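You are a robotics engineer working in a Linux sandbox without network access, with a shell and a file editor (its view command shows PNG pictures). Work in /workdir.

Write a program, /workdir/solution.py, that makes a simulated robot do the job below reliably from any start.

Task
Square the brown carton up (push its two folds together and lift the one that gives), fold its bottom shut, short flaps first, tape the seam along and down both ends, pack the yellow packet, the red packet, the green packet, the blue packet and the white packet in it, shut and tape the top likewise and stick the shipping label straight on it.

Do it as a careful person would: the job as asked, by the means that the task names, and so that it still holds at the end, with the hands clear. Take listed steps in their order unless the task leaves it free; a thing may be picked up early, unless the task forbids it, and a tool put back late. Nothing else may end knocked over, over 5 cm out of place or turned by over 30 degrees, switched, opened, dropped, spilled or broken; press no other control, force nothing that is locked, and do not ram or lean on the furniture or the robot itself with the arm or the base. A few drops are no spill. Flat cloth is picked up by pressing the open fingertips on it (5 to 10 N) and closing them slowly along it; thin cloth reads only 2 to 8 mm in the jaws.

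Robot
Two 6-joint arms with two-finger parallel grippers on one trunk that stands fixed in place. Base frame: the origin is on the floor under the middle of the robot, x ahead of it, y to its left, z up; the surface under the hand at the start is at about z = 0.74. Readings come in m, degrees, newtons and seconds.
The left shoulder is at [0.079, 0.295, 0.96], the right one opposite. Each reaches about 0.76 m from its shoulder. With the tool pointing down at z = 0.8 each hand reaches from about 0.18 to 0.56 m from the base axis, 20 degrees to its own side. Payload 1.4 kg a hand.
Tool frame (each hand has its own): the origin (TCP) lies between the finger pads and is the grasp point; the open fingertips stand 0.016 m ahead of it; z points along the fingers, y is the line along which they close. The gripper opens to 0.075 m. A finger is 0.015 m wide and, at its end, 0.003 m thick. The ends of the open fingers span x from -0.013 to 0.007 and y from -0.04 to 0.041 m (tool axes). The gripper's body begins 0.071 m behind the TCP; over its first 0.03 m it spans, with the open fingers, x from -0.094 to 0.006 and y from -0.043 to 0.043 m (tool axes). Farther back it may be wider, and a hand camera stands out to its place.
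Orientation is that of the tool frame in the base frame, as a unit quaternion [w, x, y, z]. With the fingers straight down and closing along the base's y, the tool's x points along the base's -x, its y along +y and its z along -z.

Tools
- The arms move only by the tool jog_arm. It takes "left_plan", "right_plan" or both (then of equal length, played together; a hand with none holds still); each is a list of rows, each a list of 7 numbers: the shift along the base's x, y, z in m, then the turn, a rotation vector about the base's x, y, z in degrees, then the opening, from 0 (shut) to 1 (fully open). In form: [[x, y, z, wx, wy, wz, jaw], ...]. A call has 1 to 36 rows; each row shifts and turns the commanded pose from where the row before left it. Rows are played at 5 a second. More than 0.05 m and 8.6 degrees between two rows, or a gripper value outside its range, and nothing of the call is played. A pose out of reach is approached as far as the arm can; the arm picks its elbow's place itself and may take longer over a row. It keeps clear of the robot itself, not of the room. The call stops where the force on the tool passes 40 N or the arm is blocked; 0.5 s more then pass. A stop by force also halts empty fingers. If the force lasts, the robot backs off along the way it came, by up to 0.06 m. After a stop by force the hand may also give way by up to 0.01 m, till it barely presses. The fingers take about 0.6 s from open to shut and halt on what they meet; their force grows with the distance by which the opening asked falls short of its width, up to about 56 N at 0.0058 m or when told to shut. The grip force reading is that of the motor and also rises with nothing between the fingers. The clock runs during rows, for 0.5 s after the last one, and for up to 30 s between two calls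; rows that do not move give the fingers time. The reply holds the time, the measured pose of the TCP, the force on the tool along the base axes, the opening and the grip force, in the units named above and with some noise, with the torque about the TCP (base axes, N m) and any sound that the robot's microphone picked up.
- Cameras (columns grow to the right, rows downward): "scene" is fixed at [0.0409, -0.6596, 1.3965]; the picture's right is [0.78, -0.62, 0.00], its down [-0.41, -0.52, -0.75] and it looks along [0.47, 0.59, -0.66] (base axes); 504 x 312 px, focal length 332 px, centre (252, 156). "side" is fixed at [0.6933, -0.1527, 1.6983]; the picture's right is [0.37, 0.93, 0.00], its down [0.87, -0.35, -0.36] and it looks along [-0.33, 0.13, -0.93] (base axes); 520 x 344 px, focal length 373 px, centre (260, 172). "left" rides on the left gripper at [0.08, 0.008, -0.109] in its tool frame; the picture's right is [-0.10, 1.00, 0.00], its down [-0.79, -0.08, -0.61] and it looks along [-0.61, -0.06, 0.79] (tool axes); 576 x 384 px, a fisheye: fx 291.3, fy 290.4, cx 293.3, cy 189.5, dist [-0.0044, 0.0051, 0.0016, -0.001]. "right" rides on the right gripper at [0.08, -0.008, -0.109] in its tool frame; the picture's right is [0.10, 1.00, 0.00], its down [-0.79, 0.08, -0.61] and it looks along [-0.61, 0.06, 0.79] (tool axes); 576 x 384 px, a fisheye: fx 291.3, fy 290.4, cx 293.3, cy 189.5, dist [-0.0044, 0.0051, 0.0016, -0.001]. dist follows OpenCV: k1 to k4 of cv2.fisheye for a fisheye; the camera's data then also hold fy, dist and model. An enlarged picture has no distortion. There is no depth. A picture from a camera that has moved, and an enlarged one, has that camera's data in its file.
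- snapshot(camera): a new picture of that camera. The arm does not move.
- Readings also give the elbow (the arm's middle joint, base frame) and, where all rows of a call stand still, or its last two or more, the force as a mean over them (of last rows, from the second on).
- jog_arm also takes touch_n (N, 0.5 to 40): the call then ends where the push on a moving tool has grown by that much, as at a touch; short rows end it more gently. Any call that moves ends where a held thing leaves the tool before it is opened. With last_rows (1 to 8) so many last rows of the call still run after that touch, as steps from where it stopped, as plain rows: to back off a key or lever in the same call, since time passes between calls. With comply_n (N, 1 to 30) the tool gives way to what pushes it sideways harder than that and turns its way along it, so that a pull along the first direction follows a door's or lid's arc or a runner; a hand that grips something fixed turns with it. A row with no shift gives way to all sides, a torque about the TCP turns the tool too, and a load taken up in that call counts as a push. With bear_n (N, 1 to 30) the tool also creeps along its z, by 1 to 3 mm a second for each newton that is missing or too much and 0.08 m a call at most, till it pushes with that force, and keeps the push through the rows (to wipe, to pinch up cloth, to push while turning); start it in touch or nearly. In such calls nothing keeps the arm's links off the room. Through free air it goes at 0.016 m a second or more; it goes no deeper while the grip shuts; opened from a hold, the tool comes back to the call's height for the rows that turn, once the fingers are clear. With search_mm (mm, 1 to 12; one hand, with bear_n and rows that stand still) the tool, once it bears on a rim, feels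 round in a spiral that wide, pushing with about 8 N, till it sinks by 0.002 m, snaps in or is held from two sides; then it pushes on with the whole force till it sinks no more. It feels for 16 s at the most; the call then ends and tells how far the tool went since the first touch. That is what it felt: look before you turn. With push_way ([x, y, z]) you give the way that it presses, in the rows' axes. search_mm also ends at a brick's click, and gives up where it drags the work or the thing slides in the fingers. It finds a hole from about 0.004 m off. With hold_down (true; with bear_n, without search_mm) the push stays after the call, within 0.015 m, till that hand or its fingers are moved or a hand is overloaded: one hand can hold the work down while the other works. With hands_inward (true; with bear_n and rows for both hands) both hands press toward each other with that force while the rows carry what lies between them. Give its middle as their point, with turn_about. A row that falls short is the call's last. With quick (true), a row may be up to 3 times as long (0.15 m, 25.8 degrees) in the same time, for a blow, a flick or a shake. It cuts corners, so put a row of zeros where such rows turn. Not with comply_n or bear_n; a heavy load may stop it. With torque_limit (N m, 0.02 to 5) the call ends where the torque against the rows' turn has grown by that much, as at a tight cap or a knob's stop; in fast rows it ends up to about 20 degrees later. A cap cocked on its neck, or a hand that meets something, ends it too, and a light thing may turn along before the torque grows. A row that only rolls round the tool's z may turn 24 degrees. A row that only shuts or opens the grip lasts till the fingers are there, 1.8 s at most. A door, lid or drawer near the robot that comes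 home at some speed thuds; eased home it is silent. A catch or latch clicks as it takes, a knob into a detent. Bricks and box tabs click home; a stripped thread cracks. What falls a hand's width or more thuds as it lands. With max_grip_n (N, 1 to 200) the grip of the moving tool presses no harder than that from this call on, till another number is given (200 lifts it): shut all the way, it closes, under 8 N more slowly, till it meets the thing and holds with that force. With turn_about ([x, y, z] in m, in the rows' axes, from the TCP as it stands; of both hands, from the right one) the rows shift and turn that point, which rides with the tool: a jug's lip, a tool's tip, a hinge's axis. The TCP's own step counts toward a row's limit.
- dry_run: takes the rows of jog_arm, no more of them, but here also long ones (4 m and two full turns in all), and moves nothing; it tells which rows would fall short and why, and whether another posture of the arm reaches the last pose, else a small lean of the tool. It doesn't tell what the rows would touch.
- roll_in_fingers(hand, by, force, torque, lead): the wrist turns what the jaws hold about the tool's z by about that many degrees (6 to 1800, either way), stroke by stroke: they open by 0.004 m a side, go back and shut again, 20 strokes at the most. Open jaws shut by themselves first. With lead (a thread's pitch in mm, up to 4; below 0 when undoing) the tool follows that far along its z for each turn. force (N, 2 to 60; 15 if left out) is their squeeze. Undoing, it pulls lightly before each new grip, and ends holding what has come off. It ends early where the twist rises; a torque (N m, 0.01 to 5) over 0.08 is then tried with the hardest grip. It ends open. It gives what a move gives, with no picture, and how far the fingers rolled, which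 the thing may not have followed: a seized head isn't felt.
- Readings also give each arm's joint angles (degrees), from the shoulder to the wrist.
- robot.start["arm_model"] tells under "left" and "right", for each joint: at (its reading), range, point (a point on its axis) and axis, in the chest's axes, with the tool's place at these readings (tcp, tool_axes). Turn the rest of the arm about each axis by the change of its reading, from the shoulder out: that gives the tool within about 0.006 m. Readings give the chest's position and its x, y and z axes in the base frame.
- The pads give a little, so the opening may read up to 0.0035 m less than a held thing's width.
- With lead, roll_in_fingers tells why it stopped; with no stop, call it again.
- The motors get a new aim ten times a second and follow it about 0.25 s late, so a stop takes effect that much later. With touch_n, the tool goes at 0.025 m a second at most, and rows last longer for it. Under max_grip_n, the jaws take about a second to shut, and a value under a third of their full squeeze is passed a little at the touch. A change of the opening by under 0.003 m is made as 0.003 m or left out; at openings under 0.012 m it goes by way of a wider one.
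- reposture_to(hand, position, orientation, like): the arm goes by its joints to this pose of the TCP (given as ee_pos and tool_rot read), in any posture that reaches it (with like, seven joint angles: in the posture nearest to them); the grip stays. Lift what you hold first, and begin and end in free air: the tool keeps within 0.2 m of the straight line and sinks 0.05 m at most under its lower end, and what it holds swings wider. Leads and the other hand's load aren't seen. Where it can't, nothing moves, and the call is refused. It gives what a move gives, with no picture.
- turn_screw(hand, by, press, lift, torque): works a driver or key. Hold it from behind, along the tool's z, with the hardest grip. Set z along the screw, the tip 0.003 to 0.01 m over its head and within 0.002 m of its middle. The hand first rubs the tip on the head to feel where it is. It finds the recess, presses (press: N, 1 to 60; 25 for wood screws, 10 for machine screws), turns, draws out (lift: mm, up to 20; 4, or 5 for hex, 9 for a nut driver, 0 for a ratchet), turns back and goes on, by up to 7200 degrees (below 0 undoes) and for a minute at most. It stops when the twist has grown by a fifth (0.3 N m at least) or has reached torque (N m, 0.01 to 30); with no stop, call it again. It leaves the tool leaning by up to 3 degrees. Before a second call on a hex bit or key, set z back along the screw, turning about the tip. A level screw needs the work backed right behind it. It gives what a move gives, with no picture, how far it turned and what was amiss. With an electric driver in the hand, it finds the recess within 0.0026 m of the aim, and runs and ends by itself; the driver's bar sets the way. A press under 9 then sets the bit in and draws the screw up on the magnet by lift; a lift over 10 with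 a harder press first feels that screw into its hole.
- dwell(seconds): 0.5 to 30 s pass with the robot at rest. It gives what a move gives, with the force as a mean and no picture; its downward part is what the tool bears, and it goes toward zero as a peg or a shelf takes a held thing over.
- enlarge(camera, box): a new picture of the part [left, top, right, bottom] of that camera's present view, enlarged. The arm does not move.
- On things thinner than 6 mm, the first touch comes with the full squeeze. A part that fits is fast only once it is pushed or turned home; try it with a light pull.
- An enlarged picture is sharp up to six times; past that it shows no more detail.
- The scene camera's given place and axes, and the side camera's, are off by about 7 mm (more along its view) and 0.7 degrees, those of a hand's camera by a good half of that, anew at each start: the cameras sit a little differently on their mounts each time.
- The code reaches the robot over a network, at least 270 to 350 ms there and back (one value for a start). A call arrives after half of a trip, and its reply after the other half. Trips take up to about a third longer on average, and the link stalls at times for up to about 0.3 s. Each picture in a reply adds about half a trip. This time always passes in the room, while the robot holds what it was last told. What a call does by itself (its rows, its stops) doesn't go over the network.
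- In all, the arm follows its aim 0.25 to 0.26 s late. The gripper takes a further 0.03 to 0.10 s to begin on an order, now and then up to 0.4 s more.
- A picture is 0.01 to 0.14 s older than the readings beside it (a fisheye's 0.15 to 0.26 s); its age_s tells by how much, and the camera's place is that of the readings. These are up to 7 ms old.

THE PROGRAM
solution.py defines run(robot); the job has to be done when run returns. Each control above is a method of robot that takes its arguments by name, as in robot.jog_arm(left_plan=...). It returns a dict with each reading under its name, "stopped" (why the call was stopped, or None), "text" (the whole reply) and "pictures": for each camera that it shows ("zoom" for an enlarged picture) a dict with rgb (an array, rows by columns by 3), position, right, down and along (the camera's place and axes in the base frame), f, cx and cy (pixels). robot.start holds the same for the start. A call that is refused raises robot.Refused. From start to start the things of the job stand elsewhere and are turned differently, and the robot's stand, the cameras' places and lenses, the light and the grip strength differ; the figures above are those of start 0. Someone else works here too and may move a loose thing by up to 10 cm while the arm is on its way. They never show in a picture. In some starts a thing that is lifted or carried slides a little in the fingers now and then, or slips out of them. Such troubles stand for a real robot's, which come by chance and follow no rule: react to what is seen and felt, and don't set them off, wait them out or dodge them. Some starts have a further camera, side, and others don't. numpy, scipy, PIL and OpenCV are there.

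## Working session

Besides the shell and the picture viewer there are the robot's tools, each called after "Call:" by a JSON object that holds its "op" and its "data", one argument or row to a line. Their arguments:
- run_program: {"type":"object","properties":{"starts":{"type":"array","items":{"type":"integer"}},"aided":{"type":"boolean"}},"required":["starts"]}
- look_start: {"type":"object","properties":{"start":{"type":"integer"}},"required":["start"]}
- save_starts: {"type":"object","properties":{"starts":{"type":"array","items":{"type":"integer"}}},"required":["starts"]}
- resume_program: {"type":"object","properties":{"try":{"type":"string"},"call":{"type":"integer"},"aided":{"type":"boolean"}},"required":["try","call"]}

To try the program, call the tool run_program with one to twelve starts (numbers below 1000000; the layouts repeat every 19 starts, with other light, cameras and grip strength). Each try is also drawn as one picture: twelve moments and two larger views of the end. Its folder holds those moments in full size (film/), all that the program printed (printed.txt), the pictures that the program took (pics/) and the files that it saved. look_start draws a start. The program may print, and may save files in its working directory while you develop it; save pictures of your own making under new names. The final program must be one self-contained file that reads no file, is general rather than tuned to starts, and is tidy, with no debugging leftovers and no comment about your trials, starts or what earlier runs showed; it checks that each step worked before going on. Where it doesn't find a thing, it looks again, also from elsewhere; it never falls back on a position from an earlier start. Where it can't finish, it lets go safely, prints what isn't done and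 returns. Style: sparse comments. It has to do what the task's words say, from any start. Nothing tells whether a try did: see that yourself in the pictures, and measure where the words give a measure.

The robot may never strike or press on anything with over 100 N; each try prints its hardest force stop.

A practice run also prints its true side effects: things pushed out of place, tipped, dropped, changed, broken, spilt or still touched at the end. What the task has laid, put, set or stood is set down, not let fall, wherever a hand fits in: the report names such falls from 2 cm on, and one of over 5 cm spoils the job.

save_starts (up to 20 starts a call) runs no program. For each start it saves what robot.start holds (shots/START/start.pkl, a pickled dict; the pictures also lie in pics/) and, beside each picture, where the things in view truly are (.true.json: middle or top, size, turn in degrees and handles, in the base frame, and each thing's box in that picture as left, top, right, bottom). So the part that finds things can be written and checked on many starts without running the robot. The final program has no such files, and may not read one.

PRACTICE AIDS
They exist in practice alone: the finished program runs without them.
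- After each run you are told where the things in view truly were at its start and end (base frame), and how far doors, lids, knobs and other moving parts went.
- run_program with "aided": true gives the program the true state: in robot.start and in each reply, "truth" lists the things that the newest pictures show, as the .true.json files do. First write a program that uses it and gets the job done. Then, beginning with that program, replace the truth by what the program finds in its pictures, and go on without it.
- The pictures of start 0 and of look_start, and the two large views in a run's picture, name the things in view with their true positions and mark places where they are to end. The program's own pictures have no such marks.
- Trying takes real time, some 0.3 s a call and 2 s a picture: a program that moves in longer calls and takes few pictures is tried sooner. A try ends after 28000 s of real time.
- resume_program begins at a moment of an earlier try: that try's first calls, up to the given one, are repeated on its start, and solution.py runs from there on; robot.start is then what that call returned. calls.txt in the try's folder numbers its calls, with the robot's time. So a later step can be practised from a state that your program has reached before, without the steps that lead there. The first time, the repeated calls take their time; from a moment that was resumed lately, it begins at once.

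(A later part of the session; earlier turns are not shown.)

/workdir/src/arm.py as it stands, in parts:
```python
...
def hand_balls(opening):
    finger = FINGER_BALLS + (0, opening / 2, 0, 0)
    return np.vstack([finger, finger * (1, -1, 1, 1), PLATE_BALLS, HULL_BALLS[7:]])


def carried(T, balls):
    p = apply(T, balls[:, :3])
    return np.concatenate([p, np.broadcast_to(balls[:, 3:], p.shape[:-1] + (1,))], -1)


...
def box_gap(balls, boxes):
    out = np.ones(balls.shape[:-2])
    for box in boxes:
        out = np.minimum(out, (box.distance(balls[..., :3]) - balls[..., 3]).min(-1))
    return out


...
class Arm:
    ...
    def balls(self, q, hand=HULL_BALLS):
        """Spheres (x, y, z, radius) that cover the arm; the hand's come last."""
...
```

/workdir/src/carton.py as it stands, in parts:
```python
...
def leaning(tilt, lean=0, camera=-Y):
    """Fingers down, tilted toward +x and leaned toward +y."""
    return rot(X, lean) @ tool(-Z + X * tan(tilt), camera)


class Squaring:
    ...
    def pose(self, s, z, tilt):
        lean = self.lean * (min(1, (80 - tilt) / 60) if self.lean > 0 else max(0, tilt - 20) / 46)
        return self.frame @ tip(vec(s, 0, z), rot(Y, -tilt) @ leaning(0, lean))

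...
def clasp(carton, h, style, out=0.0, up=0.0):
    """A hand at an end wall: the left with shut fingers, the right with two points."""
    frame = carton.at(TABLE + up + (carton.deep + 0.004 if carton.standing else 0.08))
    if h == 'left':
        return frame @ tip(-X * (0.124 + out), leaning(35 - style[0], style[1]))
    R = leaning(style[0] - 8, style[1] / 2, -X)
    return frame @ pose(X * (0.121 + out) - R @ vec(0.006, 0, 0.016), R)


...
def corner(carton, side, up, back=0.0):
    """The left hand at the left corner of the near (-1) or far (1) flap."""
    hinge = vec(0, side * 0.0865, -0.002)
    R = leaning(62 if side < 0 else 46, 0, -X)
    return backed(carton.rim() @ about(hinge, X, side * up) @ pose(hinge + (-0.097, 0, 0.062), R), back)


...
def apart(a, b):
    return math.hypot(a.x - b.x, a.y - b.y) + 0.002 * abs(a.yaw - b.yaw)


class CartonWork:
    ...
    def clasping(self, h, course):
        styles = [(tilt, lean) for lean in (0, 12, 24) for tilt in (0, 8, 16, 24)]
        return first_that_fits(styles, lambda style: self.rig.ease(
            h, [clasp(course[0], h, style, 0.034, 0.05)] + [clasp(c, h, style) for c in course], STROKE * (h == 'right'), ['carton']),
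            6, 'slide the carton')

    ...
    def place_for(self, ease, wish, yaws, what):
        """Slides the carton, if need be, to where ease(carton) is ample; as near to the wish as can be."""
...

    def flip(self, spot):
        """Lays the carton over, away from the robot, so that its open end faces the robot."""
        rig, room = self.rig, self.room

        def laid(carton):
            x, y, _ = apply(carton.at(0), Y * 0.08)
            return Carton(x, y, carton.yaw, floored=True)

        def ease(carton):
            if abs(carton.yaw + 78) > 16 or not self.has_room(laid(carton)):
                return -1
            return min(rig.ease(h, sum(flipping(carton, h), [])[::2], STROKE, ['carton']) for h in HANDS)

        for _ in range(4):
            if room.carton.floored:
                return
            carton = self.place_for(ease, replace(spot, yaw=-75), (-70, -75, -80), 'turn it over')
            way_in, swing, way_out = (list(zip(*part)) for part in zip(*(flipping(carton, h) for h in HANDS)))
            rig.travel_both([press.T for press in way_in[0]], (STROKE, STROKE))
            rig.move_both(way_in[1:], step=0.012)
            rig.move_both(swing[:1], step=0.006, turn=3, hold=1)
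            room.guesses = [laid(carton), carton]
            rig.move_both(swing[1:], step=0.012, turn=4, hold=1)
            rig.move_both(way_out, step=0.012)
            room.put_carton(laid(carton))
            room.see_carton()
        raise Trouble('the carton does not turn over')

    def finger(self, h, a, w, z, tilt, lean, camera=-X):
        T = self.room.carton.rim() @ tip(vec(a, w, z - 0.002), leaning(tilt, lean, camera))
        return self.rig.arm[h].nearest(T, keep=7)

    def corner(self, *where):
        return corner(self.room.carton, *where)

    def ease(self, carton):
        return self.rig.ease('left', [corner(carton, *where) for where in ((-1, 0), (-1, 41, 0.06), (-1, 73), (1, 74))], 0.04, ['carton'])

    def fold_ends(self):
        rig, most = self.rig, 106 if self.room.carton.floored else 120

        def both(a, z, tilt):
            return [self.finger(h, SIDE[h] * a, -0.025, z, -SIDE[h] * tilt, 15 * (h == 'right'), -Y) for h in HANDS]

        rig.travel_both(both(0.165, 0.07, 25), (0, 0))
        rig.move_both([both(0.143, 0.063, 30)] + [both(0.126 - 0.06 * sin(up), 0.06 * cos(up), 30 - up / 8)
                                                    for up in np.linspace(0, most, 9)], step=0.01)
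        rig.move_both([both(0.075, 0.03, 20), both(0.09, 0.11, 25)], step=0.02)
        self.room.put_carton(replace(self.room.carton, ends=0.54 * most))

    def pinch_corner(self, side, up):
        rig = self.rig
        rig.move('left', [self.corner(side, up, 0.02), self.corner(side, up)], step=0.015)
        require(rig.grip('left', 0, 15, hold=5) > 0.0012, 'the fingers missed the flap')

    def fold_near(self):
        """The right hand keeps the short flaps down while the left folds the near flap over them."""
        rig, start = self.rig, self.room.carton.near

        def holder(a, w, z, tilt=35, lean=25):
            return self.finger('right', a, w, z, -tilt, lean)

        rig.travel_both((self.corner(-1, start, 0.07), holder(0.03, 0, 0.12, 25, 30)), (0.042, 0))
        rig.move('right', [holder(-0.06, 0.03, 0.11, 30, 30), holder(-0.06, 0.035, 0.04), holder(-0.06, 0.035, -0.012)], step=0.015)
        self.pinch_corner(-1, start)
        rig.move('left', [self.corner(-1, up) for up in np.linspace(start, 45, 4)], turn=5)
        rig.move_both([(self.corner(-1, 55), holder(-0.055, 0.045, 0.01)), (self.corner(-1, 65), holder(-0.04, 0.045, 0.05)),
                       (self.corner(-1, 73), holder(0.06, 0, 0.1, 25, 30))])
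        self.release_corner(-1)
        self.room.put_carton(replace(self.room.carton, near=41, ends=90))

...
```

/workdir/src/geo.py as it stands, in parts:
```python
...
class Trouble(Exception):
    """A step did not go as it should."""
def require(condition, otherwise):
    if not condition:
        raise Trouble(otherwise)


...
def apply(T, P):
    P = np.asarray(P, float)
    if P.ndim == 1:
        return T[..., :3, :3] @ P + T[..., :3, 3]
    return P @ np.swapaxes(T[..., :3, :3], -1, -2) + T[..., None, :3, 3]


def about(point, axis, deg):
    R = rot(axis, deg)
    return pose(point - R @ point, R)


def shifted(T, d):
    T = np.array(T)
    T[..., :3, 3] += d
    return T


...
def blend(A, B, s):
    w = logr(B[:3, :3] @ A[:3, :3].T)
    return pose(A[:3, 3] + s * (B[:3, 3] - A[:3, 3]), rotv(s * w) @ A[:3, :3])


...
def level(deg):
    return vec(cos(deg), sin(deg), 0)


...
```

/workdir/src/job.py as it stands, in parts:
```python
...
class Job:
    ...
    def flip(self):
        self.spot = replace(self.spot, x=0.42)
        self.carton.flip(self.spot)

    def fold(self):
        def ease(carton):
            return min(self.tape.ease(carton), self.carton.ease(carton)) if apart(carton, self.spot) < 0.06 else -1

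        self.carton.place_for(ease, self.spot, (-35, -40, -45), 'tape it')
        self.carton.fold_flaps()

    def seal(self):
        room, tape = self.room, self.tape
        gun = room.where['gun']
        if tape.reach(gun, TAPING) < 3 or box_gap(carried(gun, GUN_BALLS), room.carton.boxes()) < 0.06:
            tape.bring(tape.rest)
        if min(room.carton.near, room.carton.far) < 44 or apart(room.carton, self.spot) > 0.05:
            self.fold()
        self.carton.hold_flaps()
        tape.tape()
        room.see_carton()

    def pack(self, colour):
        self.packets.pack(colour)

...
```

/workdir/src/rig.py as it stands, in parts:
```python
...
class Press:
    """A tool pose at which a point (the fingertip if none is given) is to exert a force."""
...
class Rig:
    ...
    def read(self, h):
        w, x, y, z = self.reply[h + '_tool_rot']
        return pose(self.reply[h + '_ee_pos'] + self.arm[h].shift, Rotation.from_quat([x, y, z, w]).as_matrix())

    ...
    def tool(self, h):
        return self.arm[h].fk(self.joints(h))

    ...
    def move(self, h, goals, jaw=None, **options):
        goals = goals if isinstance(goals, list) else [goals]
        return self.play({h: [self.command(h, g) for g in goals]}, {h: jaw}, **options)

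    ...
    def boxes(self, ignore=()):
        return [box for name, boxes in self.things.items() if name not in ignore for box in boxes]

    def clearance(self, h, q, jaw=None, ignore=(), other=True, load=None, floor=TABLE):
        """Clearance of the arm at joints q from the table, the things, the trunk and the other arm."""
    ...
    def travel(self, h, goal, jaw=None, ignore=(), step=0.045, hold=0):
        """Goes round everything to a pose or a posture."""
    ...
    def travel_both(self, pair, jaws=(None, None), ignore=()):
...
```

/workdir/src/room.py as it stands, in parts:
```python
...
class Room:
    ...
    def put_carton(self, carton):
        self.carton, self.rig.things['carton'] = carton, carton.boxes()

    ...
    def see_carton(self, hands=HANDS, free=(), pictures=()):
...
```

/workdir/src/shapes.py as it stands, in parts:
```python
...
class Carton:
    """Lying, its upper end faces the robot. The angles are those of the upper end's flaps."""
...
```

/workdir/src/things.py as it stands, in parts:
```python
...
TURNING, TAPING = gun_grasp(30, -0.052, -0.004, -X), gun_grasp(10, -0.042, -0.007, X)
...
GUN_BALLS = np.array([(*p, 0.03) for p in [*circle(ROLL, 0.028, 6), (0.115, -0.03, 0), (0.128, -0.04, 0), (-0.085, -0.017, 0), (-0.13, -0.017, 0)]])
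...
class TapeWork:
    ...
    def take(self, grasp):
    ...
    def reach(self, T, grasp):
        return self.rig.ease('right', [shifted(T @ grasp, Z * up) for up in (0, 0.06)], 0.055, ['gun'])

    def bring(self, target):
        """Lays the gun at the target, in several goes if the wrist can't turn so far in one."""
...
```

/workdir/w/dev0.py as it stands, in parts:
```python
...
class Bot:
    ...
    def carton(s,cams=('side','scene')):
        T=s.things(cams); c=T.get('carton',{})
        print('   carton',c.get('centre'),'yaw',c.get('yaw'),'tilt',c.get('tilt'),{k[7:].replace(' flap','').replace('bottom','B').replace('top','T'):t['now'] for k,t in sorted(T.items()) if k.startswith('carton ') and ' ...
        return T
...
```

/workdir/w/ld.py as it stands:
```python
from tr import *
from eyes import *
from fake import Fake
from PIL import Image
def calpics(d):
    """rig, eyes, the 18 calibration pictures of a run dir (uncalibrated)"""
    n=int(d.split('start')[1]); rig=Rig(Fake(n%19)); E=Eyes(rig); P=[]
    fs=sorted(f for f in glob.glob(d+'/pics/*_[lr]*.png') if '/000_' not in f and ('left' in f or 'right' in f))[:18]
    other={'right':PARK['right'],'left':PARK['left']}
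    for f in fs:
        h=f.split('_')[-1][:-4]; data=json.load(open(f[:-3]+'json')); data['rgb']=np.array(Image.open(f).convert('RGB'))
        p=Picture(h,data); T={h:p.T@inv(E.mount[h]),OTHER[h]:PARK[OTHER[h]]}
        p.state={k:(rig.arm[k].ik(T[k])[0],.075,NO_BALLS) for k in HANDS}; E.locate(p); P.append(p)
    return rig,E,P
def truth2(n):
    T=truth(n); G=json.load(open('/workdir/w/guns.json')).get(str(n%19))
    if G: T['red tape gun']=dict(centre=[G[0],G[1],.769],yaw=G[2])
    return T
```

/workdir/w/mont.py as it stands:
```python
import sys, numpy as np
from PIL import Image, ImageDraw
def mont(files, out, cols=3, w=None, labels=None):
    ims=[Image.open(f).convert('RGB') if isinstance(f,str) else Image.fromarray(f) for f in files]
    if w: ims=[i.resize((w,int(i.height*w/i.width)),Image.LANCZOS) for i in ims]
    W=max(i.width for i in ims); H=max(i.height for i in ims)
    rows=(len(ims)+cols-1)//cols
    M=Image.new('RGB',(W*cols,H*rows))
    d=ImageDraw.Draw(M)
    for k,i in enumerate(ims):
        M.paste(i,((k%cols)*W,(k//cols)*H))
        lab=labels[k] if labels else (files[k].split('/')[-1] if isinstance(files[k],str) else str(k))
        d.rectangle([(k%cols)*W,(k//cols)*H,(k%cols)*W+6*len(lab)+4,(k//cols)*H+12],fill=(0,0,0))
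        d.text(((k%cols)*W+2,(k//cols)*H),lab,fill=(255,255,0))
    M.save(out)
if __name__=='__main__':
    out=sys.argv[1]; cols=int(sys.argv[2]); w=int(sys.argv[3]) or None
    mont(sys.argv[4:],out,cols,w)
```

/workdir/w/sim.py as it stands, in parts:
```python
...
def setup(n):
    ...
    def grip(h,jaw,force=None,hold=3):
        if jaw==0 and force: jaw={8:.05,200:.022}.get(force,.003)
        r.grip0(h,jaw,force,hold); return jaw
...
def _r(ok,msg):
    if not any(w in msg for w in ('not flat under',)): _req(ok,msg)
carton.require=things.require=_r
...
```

```bash
cd /workdir; python3 - <<'E'
s=open('src/carton.py').read()
a=s.index("    def fold_near(self):")
s=s[:a]+'''    def holder(self, a, w, z, tilt=35, lean=25):
        return self.finger('right', a, w, z, -tilt, lean)

    def fold_near(self):
        """The left hand folds the near flap; it jams on a short flap that the right hand isn't keeping down."""
        rig, start, holder = self.rig, self.room.carton.near, self.holder
        rig.travel_both((self.corner(-1, start, 0.07), holder(0.03, 0, 0.12, 25, 30)), (0.042, 0))
        rig.move('right', [holder(-0.06, 0.03, 0.11, 30, 30), holder(-0.06, 0.035, 0.04), holder(-0.06, 0.035, -0.012)], step=0.015)
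        self.pinch_corner(-1, start)
        rig.move('left', [self.corner(-1, up) for up in np.linspace(start, 45, 4)], turn=5)
        rig.move('right', holder(-0.04, 0.046, 0.014, 27, 14), step=0.015)
        for a in (0.06, -0.06):
            rig.move('right', [holder(a, 0.04, 0.03, 5, 8), holder(a, 0.038, -0.012, 0, 8)], step=0.02)
            rig.move('left', [self.corner(-1, up) for up in (60, 75)], turn=5, hold=1)
            jammed = rig.tool('left')[2, 3] - self.corner(-1, 75)[2, 3] > 0.011
            if jammed:
                rig.move('left', self.corner(-1, 50), turn=5)
            rig.move('right', holder(a, 0.038, 0.045, 5, 8))
            if not jammed:
                break
        else:
            raise Trouble('the near flap jams')
        rig.move('right', [holder(0.075, -0.035, 0.055, 15, 20), holder(0.075, -0.035, 0.024, 15, 20)], step=0.02)
        rig.move('left', self.corner(-1, 66), 0.036, hold=2)
        rig.move('left', self.corner(-1, 62, 0.07))

    def press_near(self):
        rig, flat = self.rig, self.holder(0.075, -0.036, 0.004, 15, 20)
        rig.move('right', [flat, Press(flat, -Z * 8)], step=0.01, hold=1)
        self.room.put_carton(replace(self.room.carton, near=90, ends=90))
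        require(self.height('right') < 0.012, 'the near flap does not go down')

    def fold_far(self):
        rig, start = self.rig, self.room.carton.far
        rig.travel('left', self.corner(1, start, 0.07), 0.042)
        self.pinch_corner(1, start)
        rig.move('left', [self.corner(1, up) for up in (*np.linspace(start, 74, 6), 58, 41)], turn=5)
        rig.grip('left', 0.042)
        rig.move('left', self.corner(1, 41, 0.06))
        self.room.put_carton(replace(self.room.carton, far=38))

    def height(self, h, point=FINGERTIP):
        return apply(inv(self.room.carton.rim()) @ self.rig.tool(h), point)[..., 2]

    def hold_flaps(self):
        """One open finger of the left hand takes the far flap down, the other takes over the near one."""
        rig, room, jaw = self.rig, self.room, 0.055
        arc = [self.finger('left', -0.085, 0.087 - jaw / 2 - 0.06 * sin(up), 0.005 + 0.06 * cos(up), 28, 0) for up in (20, 35, 50, 70, 90)]
        rig.travel('left', shifted(arc[0], Z * 0.03), jaw)
        rig.move('left', arc + [Press(arc[-1], -Z * 16)], step=0.01, hold=1)
        room.put_carton(replace(room.carton, far=90))
        rig.move('right', [self.holder(0.085, -0.036, 0.03, 15, 20), self.holder(0.1, -0.03, 0.07, 15, 20)])
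        require(self.height('left', FINGERTIP + np.outer((-1, 1), Y * jaw / 2)).max() < 0.011, 'the flaps are not flat under the fingers')

    def fold_flaps(self):
        """Ends with the left hand keeping the flaps shut."""
        rig, room = self.rig, self.room
        if room.carton.near < 20:
            self.fold_ends()
            room.see_carton(HANDS, ['ends'])
        if room.carton.far < 20 and room.carton.near < 46:
            self.fold_near()
        else:
            arc = [self.holder(0.075, 0.055 * sin(up) - 0.0865, 0.055 * cos(up), 15, 20) for up in (10, 30, 50, 70)]
            rig.travel('right', shifted(arc[0], Z * 0.04), 0)
            rig.move('right', arc, step=0.012)
        self.press_near()
        room.see_carton(['left'])
        if room.carton.far < 30:
            self.fold_far()
        self.hold_flaps()
        room.see_carton(['right'], pictures=[room.eyes.take('left')])
'''
s=s.replace("self.room.put_carton(replace(self.room.carton, ends=0.54 * most))","self.room.put_carton(replace(self.room.carton, ends=0.54 * most, shear=0))")
s=s.replace("((-1, 0), (-1, 41, 0.06), (-1, 73), (1, 74))","((-1, 0), (-1, 62, 0.07), (-1, 75), (1, 74))")
s=s.replace("leaning(35 - style[0], style[1]))","leaning(35 - style[0], style[1], level(-90 - style[2])))")
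s=s.replace("styles = [(tilt, lean) for lean in (0, 12, 24) for tilt in (0, 8, 16, 24)]","styles = [(tilt, lean, twist) for twist in (0, 25, 50) for lean in (0, 12, 24) for tilt in (0, 8, 16, 24)]")
open('src/carton.py','w').write(s)
s=open('src/job.py').read()
a=s.index("    def fold(self):"); b=s.index("    def pack(self")
s=s[:a]+'''    def fold(self):
        room, tape = self.room, self.tape

        def ease(carton):
            return min(tape.ease(carton), self.carton.ease(carton)) if apart(carton, self.spot) < 0.06 else -1

        self.carton.place_for(ease, self.spot, (-35, -40, -45), 'tape it')
        gun = room.where['gun']
        if tape.reach(gun, TAPING) < 3 or box_gap(carried(gun, GUN_BALLS), room.carton.boxes()) < 0.03:
            tape.bring(tape.rest)
        self.carton.fold_flaps()

    def seal(self):
        if min(self.room.carton.near, self.room.carton.far) < 80 or 'left' in self.rig.idle:
            self.fold()
        self.tape.tape()
        self.room.see_carton()

'''+s[b:]
open('src/job.py','w').write(s)
s=open('w/sim.py').read()
s=s.replace("('not flat under',)","('not flat under','does not go down')")
open('w/sim.py','w').write(s)
E
cat > w/t91.py <<'E'
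from sim import *
import real
f,J=setup(0); c=Carton(.395,-.175,-41,standing=True,near=45,ends=90); J.room.put_carton(c); H=J.carton.holder
W=[H(-0.06, 0.035, -0.012),H(-0.04, 0.046, 0.014, 27, 14),H(.06, 0.04, 0.03, 5, 8),H(.06, 0.038, -0.012, 0, 8),H(.06,.038,.045,5,8),H(-.06,.04,.03,5,8),H(-.06,.038,-.012,0,8)]
rim=c.rim(); near=Box(rim@about(vec(0,-.0865,-.002),X,-45)@pose((0,-.0865,.0405)),(.247,.003,.085)); far=Box(rim@pose((0,.0865,.0405)),(.247,.003,.085))
arm=J.rig.arm['right']; L=J.rig.arm['left']
for a,b in zip(W,W[1:]):
    P=np.array([blend(a,b,s) for s in np.linspace(0,1,6)]); q,m=arm.ik(P); B=arm.balls(q,hand_balls(0))
    print(m.round(),(1000*box_gap(B,[near])).round(),(1000*box_gap(B,[far])).round(),[round(1000*gap(arm.balls(q),L.balls(L.ik(J.carton.corner(-1,u))[0])).min()) for u in(45,75)])
E
cd w; python3 t91.py; timeout 500 python3 sim.py 0 2
```

```text
[23. 21. 18. 16. 13. 10.] [-7. -5. -5.  4.  9. 15.] [22. 19. 17. 14. 11.  8.] [34, 37]
[10. 10.  9.  9.  9.  9.] [15. 15. 19. 26. 37. 43.] [ 8. 10. 13. 19. 30. 35.] [38, 53]
[ 9. 11. 13. 16. 18. 20.] [43. 40. 33. 27. 20. 15.] [35. 33. 27. 22. 19. 17.] [57, 78]
[20. 18. 16. 14. 11.  9.] [15. 22. 31. 38. 43. 47.] [17. 21. 27. 36. 39. 41.] [57, 78]
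[ 9. 11. 13. 14. 16. 17.] [47. 47. 47. 46. 45. 44.] [41. 40. 38. 36. 35. 33.] [1, 31]
[17. 19. 22. 24. 26. 29.] [44. 39. 32. 26. 20. 15.] [33. 28. 24. 20. 18. 17.] [-24, 23]
0 | lG lW | | | | | slide(0.42 -0.18 -75) | | rY | lR rR | lG rG | lB rB | lW rW | tape it 9 slide(0.44 -0.14 -45) | | | | t [934] cpu 17
2 | lG rW lW | | slide(0.41 -0.20 -80) | | | slide(0.42 -0.18 -75) | | lY rY | lR rR | lG rG | lB rB | lW rW | tape it 9 slide(0.45 -0.16 -40) | | | | t [978] cpu 17
```

```bash
cd /workdir; cat > w/t91.py <<'E'
from sim import *
import real
for fl in (False,True):
  f,J=setup(0); c=Carton(.395+.025*fl,-.175,-41,standing=True,near=45,ends=90,floored=fl); J.room.put_carton(c); H=J.carton.holder
  W=[H(-0.06, 0.04, -0.012),H(-0.04, 0.046, 0.014, 27, 14),H(-.055,.04,.03,20,12),H(-.055,.04,-.01,20,12),H(-.052,.042,-.01,25,12),H(-.052,.042,-.01,15,10)]
  rim=c.rim(); near=Box(rim@about(vec(0,-.0865,-.002),X,-42)@pose((0,-.0865,.0405)),(.247,.003,.085)); far=Box(rim@pose((0,.0865,.0405)),(.247,.003,.085))
  arm=J.rig.arm['right']; L=J.rig.arm['left']
  for a in W:
    q,m=arm.ik(a); B=arm.balls(q,hand_balls(0))
    print(m.round(),(1000*box_gap(B,[near])).round(),(1000*box_gap(B,[far])).round(),[round(1000*gap(arm.balls(q),L.balls(L.ik(J.carton.corner(-1,u))[0])).min()) for u in(42,50,60,75)])
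  for w in ((-1, 0), (-1, 62, 0.07),(-1,55,.06),(-1,50,.06), (-1, 75), (1, 74)):
    q,m=L.ik(corner(c,*w)); print(w,q.round(),m.round(),(1000*J.rig.clearance('left',q,.04,['carton',*COLOURS],False)).round())
E
cd w; python3 t91.py
```

```text
23.0 -4.0 17.0 [34, 43, 53, 39]
10.0 17.0 8.0 [36, 43, 59, 53]
12.0 21.0 17.0 [18, 30, 41, 37]
21.0 8.0 15.0 [-5, 0, 19, 40]
17.0 10.0 10.0 [12, 16, 31, 45]
22.0 13.0 12.0 [-13, -11, 9, 42]
(-1, 0) [ 74.  18. 100.   4. 119.  17.] 59.0 74.0
(-1, 62, 0.07) [ 49.   3. 146. -46.  73.  61.] 29.0 80.0
(-1, 55, 0.06) [ 52.   1. 141. -37.  78.  55.] 34.0 85.0
(-1, 50, 0.06) [ 54.  -1. 139. -30.  81.  51.] 36.0 90.0
(-1, 75) [ 50.  27. 135. -64.  72.  74.] 24.0 58.0
(1, 74) [ 75.  39.  97.  -6. 163. -39.] 15.0 73.0
33.0 -4.0 17.0 [34, 43, 53, 39]
22.0 17.0 8.0 [36, 43, 59, 53]
26.0 21.0 17.0 [18, 30, 41, 37]
34.0 8.0 15.0 [-5, 0, 19, 40]
28.0 10.0 10.0 [12, 16, 31, 45]
35.0 13.0 12.0 [-13, -11, 9, 42]
(-1, 0) [ 71.  27. 109. -14. 116.  15.] 62.0 10.0
(-1, 62, 0.07) [ 45.  26. 147. -69.  70.  60.] 19.0 2.0
(-1, 55, 0.06) [ 48.  22. 143. -59.  74.  54.] 29.0 7.0
(-1, 50, 0.06) [ 50.  18. 142. -52.  78.  50.] 33.0 10.0
(-1, 75) [ 47.  47. 129. -79.  69.  74.] 9.0 25.0
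(1, 74) [ 72.  51.  98. -25. 160. -45.] 18.0 17.0
```

```bash
cd /workdir; python3 - <<'E'
s=open('src/carton.py').read()
s=s.replace("holder(-0.06, 0.035, 0.04), holder(-0.06, 0.035, -0.012)]","holder(-0.06, 0.04, 0.04), holder(-0.06, 0.04, -0.012)]")
s=s.replace("np.linspace(start, 45, 4)","np.linspace(start, 43, 4)")
s=s.replace("""        for a in (0.06, -0.06):
            rig.move('right', [holder(a, 0.04, 0.03, 5, 8), holder(a, 0.038, -0.012, 0, 8)], step=0.02)
""","""        for a, *slant in ((0.06, 2, 8), (-0.052, 25, 12)):
            rig.move('right', [holder(a, 0.04, z, *slant) for z in (0.03, -0.012)], step=0.02)
""")
s=s.replace("""                rig.move('left', self.corner(-1, 50), turn=5)
            rig.move('right', holder(a, 0.038, 0.045, 5, 8))
""","""                rig.move('left', self.corner(-1, 60), turn=5)
            rig.move('right', holder(a, 0.04, 0.045, *slant))
""")
s=s.replace("self.corner(-1, 62, 0.07))","self.corner(-1, 60, 0.055))").replace("(-1, 62, 0.07)","(-1, 60, 0.055)")
open('src/carton.py','w').write(s)
E
cat > w/t92.py <<'E'
from sim import *
for fl in (False,True):
  f,J=setup(0); J.rig.things={}
  for yaw in(-36,-41,-46):
    print('floored',fl,'yaw',yaw,'cols y=-.21..-.13')
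    for x in np.arange(.37,.47,.015):
        print('  %.3f'%x,' '.join('%3.0f/%3.0f'%(J.tape.ease(c),J.carton.ease(c)) for y in np.arange(-.21,-.12,.02) for c in [Carton(x,y,yaw,standing=True,floored=fl)]))
E
cd w; python3 t92.py
```

```text
floored False yaw -36 cols y=-.21..-.13
  0.370  -1/ 10   1/ 10   3/ 10   5/ 10   5/ 10
  0.385   0/ 10   2/ 10   4/ 11   7/ 11   9/ 11
  0.400   2/ 11   4/ 11   6/ 12   8/ 12  10/ 13
  0.415   3/ 12   5/ 12   7/ 13   9/ 13  11/ 14
  0.430  -9/ 13   3/ 13   8/ 14  10/ 15  12/ 15
  0.445 -23/ 14 -11/ 15  -0/ 15  10/ 16  13/ 17
  0.460 -37/ 15 -26/ 16 -15/ 17  -5/ 17   5/ 18
floored False yaw -41 cols y=-.21..-.13
  0.370   6/ 12   7/ 13  10/ 13  -0/ 13 -15/ 14
  0.385   7/ 14   9/ 14  11/ 14  10/ 15  -2/ 15
  0.400  -3/ 15   9/ 15  12/ 16  14/ 16  12/ 17
  0.415 -17/ 16  -5/ 17   7/ 17  11/ 18  13/ 19
  0.430 -31/ 17 -19/ 18  -7/ 19   3/ 19   8/ 20
  0.445 -45/ 19 -33/ 19 -22/ 20 -12/ 21  -3/ 22
  0.460 -61/ 20 -48/ 21 -37/ 22 -27/ 23 -17/ 24
floored False yaw -46 cols y=-.21..-.13
  0.370   2/ 17  11/ 17  -1/ 18 -12/ 18 -17/ 19
  0.385 -11/ 18   1/ 19   9/ 19   3/ 20  -1/ 21
  0.400 -25/ 20 -13/ 20  -1/ 21   6/ 22   9/ 22
  0.415 -39/ 21 -27/ 22 -15/ 23  -6/ 23   2/ 24
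  0.430 -54/ 23 -42/ 23 -30/ 24 -19/ 25 -10/ 26
  0.445 -69/ 24 -57/ 25 -45/ 26 -35/ 27 -25/ 27
  0.460 -85/ 26 -73/ 27 -61/ 27 -50/ 28 -41/ 29
floored True yaw -36 cols y=-.21..-.13
  0.370  -3/-27   0/-27   3/-27   5/ -2   5/ -5
  0.385  -4/-20  -0/-20   3/-20   7/-20   9/ -3
  0.400  -4/ -5  -0/ -5   4/ -5   7/ -5  10/ -1
  0.415  -4/ -3  -0/ -3   4/ -3   8/ -3  11/ -3
  0.430  -4/  2   0/  2   4/  2   9/  2  12/  2
  0.445  -3/ 14   1/ 13   5/ 11   9/  8  13/  6
  0.460 -11/ 15   1/ 15   6/ 13  10/ 10  14/  8
floored True yaw -41 cols y=-.21..-.13
  0.370   1/-25   4/-25   7/-25  -0/ -1 -15/ -4
  0.385   1/-10   4/-10   8/-10  10/-10  -2/ -2
  0.400   2/ -3   5/ -3   8/ -3  12/ -3  12/ -3
  0.415   2/  1   6/  1   9/  1  13/  1  16/  1
  0.430  -4/ 14   7/ 12  10/ 10  14/  8  17/  5
  0.445 -19/ 17  -7/ 14   5/ 12  15/ 10  19/  8
  0.460 -34/ 19 -22/ 16 -11/ 14  -0/ 12   9/ 10
floored True yaw -46 cols y=-.21..-.13
  0.370   5/-13   8/-13  -1/-13 -12/-13 -17/ -2
  0.385   6/ -3   8/ -3  11/ -3   3/ -3  -1/ -3
  0.400   2/  2   9/  2  12/  2  16/  2  14/  2
  0.415 -13/ 12  -0/ 12  11/ 10  17/  8  20/  6
  0.430 -27/ 17 -15/ 14  -3/ 12   7/ 10  17/  8
  0.445 -43/ 19 -30/ 16 -19/ 14  -8/ 12   2/ 10
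  0.460 -58/ 21 -46/ 19 -34/ 16 -24/ 15 -14/ 13
```

```bash
cd /workdir; python3 - <<'E'
s=open('src/job.py').read()
s=s.replace("self.spot = replace(self.spot, x=0.42)\n        self.carton.flip(self.spot)","self.spot = replace(self.spot, x=0.435)\n        self.carton.flip(replace(self.spot, x=0.42, yaw=-75))")
open('src/job.py','w').write(s)
s=open('src/carton.py').read()
s=s.replace("def flip(self, spot):","def flip(self, wish):").replace("self.place_for(ease, replace(spot, yaw=-75), (-70","self.place_for(ease, wish, (-70")
open('src/carton.py','w').write(s)
E
cat > lg <<'E'
#!/bin/bash
# lg RUNDIR [from-pattern] : log of a run
f=/workdir/runs/$1/log.txt; [ -f $f ] || f=$(ls -d /workdir/runs/$1*|head -1)/log.txt
if [ -z "$2" ]; then grep -E '^==|!!|STOPPED|>>|now|Error' $f | cut -c1-230; else awk "/$2/,0" $f | cut -c1-${4:-190} | head -${3:-70}; fi
E
chmod +x lg; cd w; timeout 500 python3 sim.py 0 5
```

```text
0 | lG lW | | | | | slide(0.42 -0.18 -75) | | rY | lR rR | lG rG | lB rB | lW rW | | | | | t [915] cpu 14
5 | lY lG rW lW | | | | | slide(0.42 -0.18 -75) | | rY | rR | lG rG | lB rB | lW rW | | | | | t [934] cpu 10
```

Call:
{"op": "resume_program", "data": {
  "try": "080_start5",
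  "call": 140,
  "aided": true
}}

```text
start 5: the program ran to its end; ended at 889 s after 228 calls; force stops 0; side effects: none; picture: runs/081_start5/film.png
truly, at the start (base frame, m): brown carton middle [0.415, -0.193, 0.742], turned -93.0 degrees; yellow packet middle [0.315, 0.009, 0.757], turned 111.0 degrees; brown carton inside top [0.371, -0.191, 0.828], turned -93.0 degrees; red packet middle [0.354, 0.14, 0.757], turned 165.0 degrees; green packet middle [0.471, 0.009, 0.757], turned 63.0 degrees; blue packet middle [0.453, 0.129, 0.757], turned -85.0 degrees; white packet middle [0.639, -0.169, 0.757], turned -111.0 degrees; shipping label middle [0.706, 0.071, 0.815], turned -119.0 degrees; brown carton left bottom flap middle [0.327, -0.153, 0.749], turned to 0.0 degrees (shut 90.0, open 0.0); brown carton front bottom flap middle [0.321, -0.188, 0.742], turned to 0.0 degrees (shut 90.0, open 0.0); brown carton left wall middle [0.417, -0.158, 0.749], turned to 2.0 degrees (shut 90.0, open 0.0); brown carton back bottom flap middle [0.312, -0.357, 0.752], turned to 0.0 degrees (shut 90.0, open 0.0); brown carton left top flap middle [0.507, -0.163, 0.749], turned to 0.0 degrees (shut 90.0, open 0.0); brown carton back wall middle [0.405, -0.363, 0.752], turned to 178.0 degrees (shut 90.0, open 0.0); brown carton front top flap middle [0.509, -0.199, 0.742], turned to 0.0 degrees (shut 90.0, open 0.0); brown carton back top flap middle [0.499, -0.368, 0.752], turned to 0.0 degrees (shut 90.0, open 0.0)
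truly, at the end (base frame, m): yellow packet middle [0.329, 0.051, 0.757], turned 179.0 degrees; brown carton inside top [0.468, -0.081, 0.828], turned -125.0 degrees; red packet middle [0.354, 0.14, 0.757], turned 165.0 degrees; green packet middle [0.554, 0.077, 0.757], turned 41.0 degrees; blue packet middle [0.453, 0.129, 0.757], turned -85.0 degrees; white packet middle [0.347, 0.224, 0.757], turned 0.0 degrees; shipping label middle [0.706, 0.071, 0.815], turned -119.0 degrees; brown carton back top flap middle [0.579, -0.165, 0.915], turned to 1.0 degrees (shut 90.0, open 0.0); brown carton back bottom flap middle [0.46, -0.083, 0.872], turned to 90.1 degrees (shut 90.0, open 0.0); brown carton back wall middle [0.502, -0.111, 0.915], turned to 92.0 degrees (shut 90.0, open 0.0); brown carton right bottom flap middle [0.42, -0.147, 0.83], turned to 89.8 degrees (shut 90.0, open 0.0); brown carton left bottom flap middle [0.509, -0.018, 0.827], turned to 89.8 degrees (shut 90.0, open 0.0); brown carton right wall middle [0.434, -0.209, 0.829], turned to 88.0 degrees (shut 90.0, open 0.0); brown carton front bottom flap middle [0.463, -0.078, 0.785], turned to 90.1 degrees (shut 90.0, open 0.0); brown carton right top flap middle [0.509, -0.259, 0.828], turned to 1.4 degrees (shut 90.0, open 0.0); brown carton left wall middle [0.573, -0.009, 0.829], turned to 88.0 degrees (shut 90.0, open 0.0)
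truly, parts that move: brown carton left bottom flap turns from 90 (shut) to 0 (open) degrees: 0 at the start, 0 to 112 on the way, 89.8 at the end; brown carton front bottom flap turns from 90 (shut) to 0 (open) degrees: 0 at the start, 0 to 90.3 on the way, 90.1 at the end; brown carton left wall turns from 90 (shut) to 0 (open) degrees: 2 at the start, 2 to 135 on the way, 88 at the end; brown carton back bottom flap turns from 90 (shut) to 0 (open) degrees: 0 at the start, -8.2 to 90.3 on the way, 90.1 at the end; brown carton left top flap turns from 90 (shut) to 0 (open) degrees: 0 at the start, 0 to 7.1 on the way, 1.4 at the end; brown carton back wall turns from 90 (shut) to 0 (open) degrees: 178 at the start, 45 to 178 on the way, 92 at the end; brown carton front top flap turns from 90 (shut) to 0 (open) degrees: 0 at the start, 0 to 2.5 on the way, 1.2 at the end; brown carton back top flap turns from 90 (shut) to 0 (open) degrees: 0 at the start, -1.7 to 3.9 on the way, 1 at the end
```

```bash
cd /workdir; ./lg 081 '.' 120
```

```text
    #141  r[ 0.519 -0.307  1.   ] e[-1  3  4] 1° F[-2  0  0]
    #142  l[ 0.27  -0.089  0.996] e[-2  4 -1] 1° F[0 0 2]
    #144  l[ 0.343 -0.159  0.904] e[ 2 -5  8] 2° F[ 0 -2  5] r[ 0.453 -0.247  0.903] e[2 4 7] 2° F[2 0 6] tilt90 bW=92 lB=112 lW=88 rB=115 rW=88
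    #146  l[ 0.328 -0.143  1.033] e[ 0 -1 -3] 1° F[ 2 -2 -2] r[ 0.462 -0.263  1.036] e[-1 -2 -1] 1° F[7 0 4] tilt90 bW=92 lB=59 lW=88 rB=60 rW=88
    #147  l[ 0.31  -0.08   1.066] e[ 3 -1 -1] 1° F[ 5 -6  4]
    #149  r[ 0.409 -0.273  1.138] e[4 2 1] 1° F[ 1  0 -2]
  #150 fit True q0.74 (0.417 -0.181 -41 sh0 S e63 n0 f0) err[ 2  0 -1] dyaw0.1 tilt90 bW=92 lB=59 lW=88 rB=60 rW=88 cpu0.1
    #151  r[ 0.439 -0.202  1.046] e[-1 -1  0] 1° F[-7  1 -4]
    #152  l[ 0.246 -0.144  1.009] e[-5  8 -5] 2° F[0 1 2]
    #153  r[ 0.396 -0.111  0.923] e[-1  1  9] 1° F[-2 -1  6]
    #154  l[ 0.295 -0.186  0.978] e[-2  6 -3] 1° F[-4  7 -1]
    #155  l[ 0.296 -0.19   0.981] e[-1  3  0] 0° F[-2  3  1]
    #156  l[ 0.323 -0.161  0.968] e[1 3 2] 2° F[ 0 -1  5]
    #157  r[ 0.42  -0.117  0.943] e[3 3 3] 2° F[-4 -1 -3]
    #158  r[ 0.484 -0.189  0.921] e[-4  1  6] 1° F[-1  0  4]
    #159  l[ 0.336 -0.151  0.947] e[3 2 6] 4° F[-2  1  9]
    #160  r[ 0.493 -0.188  0.97 ] e[ 5  2 -2] 1° F[ 1 -2 -3]
    #161  r[ 0.452 -0.258  0.954] e[ 2 -2  3] 1° F[-1  0  2]
    #162  l[ 0.328 -0.153  0.95 ] e[-2  2  1] 1° F[-1  1 -4]
    #163  l[ 0.305 -0.11   0.972] e[-2 -2  5] 2° F[ 2 -4 -3]
    #164  r[ 0.453 -0.257  0.931] e[ 3 11 14] 4° F[0 2 8]
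    #165  l[0.356 0.008 1.069] e[ 2  1 -2] 1° F[ 0  0 -3]
  #166 fit True q0.80 (0.426 -0.183 -43 sh0 S e90 n90 f0) err[ 6 -5 -1] dyaw0.5 tilt90 bW=91 fB=87 fT=2 lB=90 lW=89 rB=90 rW=89 cpu0.1
    #167  l[ 0.383 -0.03   1.028] e[-1 -2  2] 2° F[-4  6 -4]
    #168  l[ 0.416 -0.058  0.975] e[-5  3 -2] 1° F[-5  5 -2]
    #169  l[ 0.419 -0.06   0.977] e[-3  1  0] 0° F[-1  1  1]
    #170  l[ 0.4   -0.087  0.966] e[ 1 -1  0] 1° F[1 0 0]
    #171  l[ 0.399 -0.086  0.965] e[0 0 0] 0° F[ 0  0 -2]
    #172  l[ 0.349 -0.082  0.996] e[ 1 -5  0] 1° F[ 2 -6  2]
    #173  l[ 0.398 -0.098  1.022] e[ 7 -1  4] 3° F[-5  6 -5]
    #174  l[ 0.363 -0.118  0.925] e[14 -9 22] 6° F[-1  2 22]
    #175  r[ 0.481 -0.274  0.993] e[ 1 -1 -3] 1° F[ 1  1 -3]
    #177  r[ 0.309 -0.256  0.996] e[ 1 -1  0] 1° F[ 4 -2  2]
  #178 fit True q0.65 (0.419 -0.185 -40 sh0 S e90 n90 f90) err[ 0 -1 -1] dyaw1.5 tilt90 bB=89 bW=92 fB=90 lB=90 lW=88 rB=90 rW=88 cpu0.1
   now (0.419 -0.185 -40 sh0 S e90 n90 f90) err[ 0 -1 -1] dyaw1.5 tilt90 bB=89 bW=92 fB=90 lB=90 lW=88 rB=90 rW=88
== step 6 taping the bottom call 181 t470
    #182  r[ 0.483 -0.637  0.85 ] e[3 0 4] 1° F[-9 10 -2]
  #183 see gun True [ 0.509 -0.599] err[1 1 0] dyaw0.8
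    #184  r[ 0.481 -0.628  0.796] e[-2  4  5] 1° F[-2  1  2]
    #185  r[ 0.485 -0.633  0.751] e[2 0 5] 1° F[0 0 3]
    #186  r[ 0.486 -0.633  0.75 ] e[2 0 3] 0° F[ 6 -7  3]
    #187  r[ 0.487 -0.635  0.771] e[ -6  -5 -11] 3° F[ 0  0 -8]
    #188  r[ 0.604 -0.312  1.126] e[  1  -2 -14] 6° F[ 7 -2 -3]
    #189  r[ 0.567 -0.278  1.055] e[  0   0 -13] 4° F[ 9 -4 -3]
   >> 501s ['heard: rip, snap, rip, rip, rip']
    #190  r[ 0.474 -0.201  1.118] e[ 2 -1  2] 0° F[ 5 -3  4]
    #191  l[ 0.348 -0.109  0.958] e[ 1  0 -3] 0° F[ 3 -4 -1]
    #192  l[ 0.432 -0.11   0.968] e[-2  2  4] 1° F[-2  1  2]
    #193  l[ 0.436 -0.11   0.926] e[ -3 -13  25] 7° F[ 3 -1 16]
   >> 522s ['heard: rip, rip, rip, rip, rip, rip']
   >> 528s ['heard: rip, rip, rip']
    #195  r[ 0.254 -0.016  1.017] e[ -7   9 -10] 6° F[-4  1  1]
   >> 534s ['heard: snap']
    #196  r[ 0.259 -0.019  1.059] e[ -2  -2 -16] 3° F[ 0 -4 -8]
    #197  r[ 0.537 -0.256  1.171] e[ 1 -3 -9] 3° F[ -8   2 -10]
    #198  l[ 0.442 -0.091  0.971] e[ 0  0 -2] 0° F[11 -6  2]
    #199  r[ 0.489 -0.637  0.815] e[-2 -3 -2] 3° F[-8  9 -4]
    #200  r[ 0.486 -0.634  0.781] e[-5  0 -2] 3° F[-1  1 -1]
    #201  r[ 0.486 -0.635  0.755] e[-4 -1 -2] 2° F[ 0 -1 -2]
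    #202  r[ 0.482 -0.636  0.75 ] e[2 1 4] 1° F[-10  10   2]
    #203  r[ 0.483 -0.635  0.75 ] e[2 1 4] 1° F[-2  1  0]
    #204  r[ 0.487 -0.64   0.834] e[ 6 -3 -2] 1° F[-1 -1 -3]
    #205  l[ 0.404 -0.121  1.062] e[-2  1 -3] 1° F[ 9 -8  6]
    #207  r[ 0.34  -0.309  0.999] e[ 1 -1 -2] 1° F[ 2 -5 -1]
  #208 fit True q0.82 (0.435 -0.187 -37 sh0 S e90 n90 f90) err[ 2 -1 -1] dyaw0.6 tilt90 bB=90 bW=92 fB=90 lB=90 lW=88 rB=90 rW=88 cpu0.1
   now (0.435 -0.187 -37 sh0 S e90 n90 f90) err[ 2 -1 -1] dyaw0.6 tilt90 bB=90 bW=92 fB=90 lB=90 lW=88 rB=90 rW=88
== step 7 turning it over call 211 t566
    #212  l[ 0.301 -0.084  0.924] e[-8  6 -5] 3° F[ 4 -5  0]
    #213  r[ 0.561 -0.281  0.933] e[-2  3  2] 2° F[-10   0  -4]
    #215  l[ 0.322 -0.098  0.88 ] e[-3  5  0] 1° F[-4  5  1] r[ 0.544 -0.273  0.88 ] e[-3 -1 -1] 2° F[10  0  1] tilt90 bB=90 bW=92 fB=90 lB=90 lW=88 rB=90 rW=88
    #217  l[ 0.332 -0.106  0.878] e[-4  5 -2] 1° F[-7  8  1] r[ 0.542 -0.269  0.881] e[ 6 -5  0] 2° F[ 6 -2 -1] tilt90 bB=90 bW=92 fB=90 lB=90 lW=88 rB=90 rW=88
    #219  l[ 0.388 -0.051  0.874] e[ 0  8 -5] 2° F[-8  6 -1] r[ 0.458 -0.308  0.883] e[ 5 -5  2] 2° F[ 7 -2  2] tilt90 bB=90 bW=92 fB=90 lB=90 lW=88 rB=90 rW=88
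    #221  l[ 0.382 -0.027  0.918] e[ 3  0 -2] 1° F[ 0 -1 -4] r[ 0.467 -0.336  0.92 ] e[ 6 -1 -1] 1° F[ 1  1 -4] tilt90 bB=90 bW=92 fB=90 lB=90 lW=88 rB=90 rW=88
    #222  l[ 0.374 -0.066  0.995] e[0 2 1] 1° F[-7  4 -3]
    #224  r[ 0.437 -0.287  1.017] e[ 1  0 -2] 2° F[ 4 -2  0]
  #225 fit True q0.88 (0.421 -0.172 -74 sh0 S e90 n90 f90) err[ 2 -2 -1] dyaw-0.8 tilt90 bB=90 bW=92 fB=90 lB=90 lW=88 rB=90 rW=88 cpu0.1
    #226  r[ 0.35  -0.321  0.949] e[-4  1  3] 2° F[0 2 3]
    #227  l[ 0.282 -0.083  0.948] e[-2 -1  2] 1° F[0 0 3]
    #229  l[ 0.311 -0.101  0.896] e[-1  5  0] 0° F[-2  6  1] r[ 0.365 -0.286  0.898] e[0 1 2] 1° F[ 4 -4  1] tilt90 fB=90 lB=90 lW=88 rB=90 rW=88
    #231  l[ 0.311 -0.111  0.9  ] e[ 0 16 -8] 4° F[-4 13 -1] r[ 0.366 -0.278  0.899] e[ 10 -12  -3] 5° F[ 5 -9 -1] tilt90 fB=90 lB=90 lW=88 rB=90 rW=88
    #233  l[ 0.453 -0.084  0.931] e[-3  3 -1] 1° F[-7  5  0] r[ 0.499 -0.218  0.93 ] e[-1  0  3] 1° F[-10   1  -3] tilt180 bB=90 bW=92 fB=90 lB=90 lW=88 rB=90 rW=88
    #235  l[ 0.45  -0.034  0.978] e[ 3  0 -1] 1° F[ 1 -1 -4] r[ 0.523 -0.275  0.982] e[5 0 3] 1° F[-10   3  -4] tilt180 bB=90 fB=90 lB=90 lW=88 rB=90 rW=88
    #236  l[ 0.37  -0.047  1.021] e[-1  2 -4] 1° F[ 6 -4  2]
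    #238  r[ 0.401 -0.265  0.992] e[-2  0  1] 1° F[ 6 -1  2]
  #239 fit False q0.23 (0.498 -0.150 -74 sh0 LF e0 n0 f0) err[167  18  -1] dyaw4.2 tilt180 bB=90 bW=92 fB=90 lB=90 lW=88 rB=90 rW=88 cpu0.1
    #240  l[ 0.398 -0.002  1.046] e[3 2 2] 1° F[-8  2 -3]
    #242  r[ 0.371 -0.305  1.043] e[ 3 -2  0] 1° F[ 6 -1  4]
  #243 fit True q0.75 (0.292 -0.177 -79 sh0 S e90 n90 f90) err[ 4  0 47] dyaw-0.8 tilt180 bB=90 bW=92 fB=90 lB=90 lW=88 rB=90 rW=88 cpu0.4
    #244  l[ 0.256 -0.019  0.929] e[-4  2  0] 2° F[ 5 -4  1]
    #245  r[ 0.322 -0.334  0.931] e[-1  0  2] 2° F[3 0 2]
    #247  l[ 0.26  -0.036  0.88 ] e[-5  5  0] 1° F[-3  4  1] r[ 0.317 -0.314  0.88 ] e[-1  1  1] 1° F[ 4 -4  0] tilt180 bB=90 bW=92 fB=90 lB=90 lW=88 rW=88
    #249  l[ 0.263 -0.052  0.88 ] e[-4  3  1] 1° F[-3  5  0] r[ 0.317 -0.302  0.88 ] e[0 0 1] 1° F[ 4 -2  0] tilt180 bB=90 bW=92 fB=90 lB=90 lW=88 rW=88
    #251  l[ 0.388 -0.058  0.882] e[0 2 2] 0° F[-6  4  0] r[ 0.456 -0.305  0.88 ] e[ 3 -2  2] 1° F[-8  0 -1] tilt180 bB=90 fB=90 lB=90 lW=88 rW=88
    #253  l[ 0.381 -0.027  0.917] e[ 2  0 -2] 1° F[-1 -1 -4] r[ 0.466 -0.337  0.92 ] e[ 4 -1  1] 1° F[-8  2 -2] tilt180 bB=90 fB=90 lB=90 lW=88 rW=88
    #254  l[ 0.393 -0.074  1.017] e[-2  3 -2] 1° F[-7  2 -2]
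    #256  r[ 0.433 -0.304  1.062] e[ 0 -2 -1] 1° F[ 6 -3  4]
  #257 fit True q0.82 (0.406 -0.186 -76 sh0 S e90 n90 f90) err[ 2 -2 47] dyaw0.6 tilt180 bB=90 bW=92 fB=90 lB=90 lW=88 rW=88 cpu0.1
    #258  r[ 0.331 -0.333  0.946] e[-2  0  0] 2° F[ 3 -3  1]
    #259  l[ 0.271 -0.091  0.95 ] e[-3 -2  4] 1° F[0 1 3]
    #261  l[ 0.3   -0.11   0.896] e[-1  5  0] 1° F[-2  7  0] r[ 0.344 -0.298  0.898] e[-1  0  2] 1° F[ 4 -5  0] tilt180 bW=92 fB=90 lB=90 lW=88 rW=88
    #263  l[ 0.298 -0.126  0.903] e[-1 11 -5] 3° F[-3  7  0] r[ 0.341 -0.285  0.9  ] e[ 4 -8 -2] 3° F[ 4 -7  0] tilt180 bW=92 fB=90 lB=90 lT=6 lW=88 rT=6 rW=88
    #265  l[ 0.442 -0.099  0.932] e[-3  4  1] 1° F[-7  6 -1] r[ 0.481 -0.236  0.93 ] e[-2  0  4] 1° F[-9  2 -1] tilt90 fB=90 lB=90 lW=88 rB=90 rW=88
    #267  l[ 0.442 -0.049  0.979] e[2 0 0] 1° F[ 0 -1 -4] r[ 0.502 -0.292  0.982] e[4 1 3] 1° F[-9  4 -4] tilt90 fB=90 lB=90 lW=88 rW=88
    #268  l[ 0.339 -0.139  1.023] e[-1  1  3] 1° F[-3  5 -4]
    #270  r[ 0.404 -0.389  1.007] e[-1  0 -1] 1° F[ 3 -6  0]
  #271 fit True q0.74 (0.293 -0.209 -76 sh0 S e90 n90 f90) err[ 0 -3 83] dyaw-0.5 tilt90 bW=92 fB=90 lB=90 lW=88 rB=90 rW=88 cpu0.2
    #272  l[ 0.251 -0.045  0.927] e[-5  9 -2] 3° F[-1  0  2]
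    #273  r[ 0.327 -0.363  0.935] e[-4  2  6] 1° F[-1  0  2]
    #275  l[ 0.257 -0.069  0.879] e[-4  5  0] 1° F[-2  4  0] r[ 0.325 -0.347  0.881] e[-1 -1  3] 1° F[ 5 -3  0] tilt90 lB=90 lW=88 rB=90 rW=88
    #277  l[ 0.262 -0.085  0.881] e[-2  3  1] 0° F[-3  6  0] r[ 0.323 -0.334  0.88 ] e[ 0 -2  2] 1° F[ 5 -4  1] tilt90 lB=90 lW=88 rB=90 rW=88
    #279  l[ 0.39  -0.058  0.882] e[1 3 2] 1° F[-7  4 -1] r[ 0.456 -0.306  0.88 ] e[ 3 -3  2] 1° F[-8  3 -1] tilt90 lB=90 lW=88 rB=90 rW=88
    #281  l[ 0.382 -0.028  0.918] e[ 3  0 -1] 1° F[ 0 -1 -3] r[ 0.466 -0.338  0.92 ] e[ 5 -2  1] 1° F[-9  3 -2] tilt90 lB=90 lW=88 rB=90 rW=88
    #282  l[ 0.391 -0.02   1.035] e[0 3 0] 1° F[-8  2 -3]
    #284  r[ 0.421 -0.281  1.015] e[ 0 -2 -1] 1° F[ 5 -3  0]
  #285 fit True q0.79 (0.393 -0.188 -82 sh0 S e90 n90 f90) err[ 2 -4 83] dyaw-0.5 tilt90 bW=92 fB=90 lB=90 lW=88 rB=90 rW=88 cpu0.1
    #286  r[ 0.304 -0.328  0.947] e[-2 -1  1] 2° F[ 4 -3  2]
    #287  l[ 0.265 -0.077  0.943] e[-4  2 -2] 1° F[ 2 -7  0]
    #289  l[ 0.293 -0.102  0.896] e[-1  5  0] 1° F[-2  6  1] r[ 0.32  -0.293  0.898] e[-1  1  2] 1° F[ 2 -4  2] tilt90 bW=92 lB=90 lW=88 rB=90 rW=88
    #291  l[ 0.29  -0.116  0.903] e[ 0 13 -5] 3° F[-3 10 -1] r[ 0.319 -0.283  0.9  ] e[  4 -10  -3] 4° F[ 3 -6  0] tilt90 bW=92 lB=90 lT=6 lW=88 rB=90 rT=6 rW=88
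    #293  l[ 0.437 -0.092  0.924] e[-1 17 -7] 4° F[-7 10  1] r[ 0.467 -0.257  0.926] e[  3 -11  -1] 3° F[-8 -2 -2] tilt13 bW=92 lB=90 lT=7 lW=88 rB=90 rT=8 rW=88
```

```bash
cd /workdir/runs/081_start5; ls; python3 ../../w/mont.py m.jpg 1 1100 step_6.jpg fit208.jpg fit243.jpg
```

```text
calls.txt
film
film.png
fit150.jpg
fit150.pkl
fit166.jpg
fit166.pkl
fit178.jpg
fit178.pkl
fit208.jpg
fit208.pkl
fit225.jpg
fit225.pkl
fit239.jpg
fit239.pkl
fit243.jpg
fit243.pkl
fit257.jpg
fit257.pkl
fit271.jpg
fit271.pkl
fit285.jpg
fit285.pkl
fit299.jpg
fit299.pkl
fit312.jpg
fit312.pkl
fit322.jpg
fit322.pkl
fit332.jpg
fit332.pkl
fit342.jpg
fit342.pkl
fit350.jpg
fit350.pkl
fit358.jpg
fit358.pkl
fit366.jpg
fit366.pkl
log.txt
pics
printed.txt
see183.pkl
solution.py
step_5.jpg
step_6.jpg
step_7.jpg
step_8.jpg
step_trouble342.jpg
step_trouble350.jpg
step_trouble358.jpg
```

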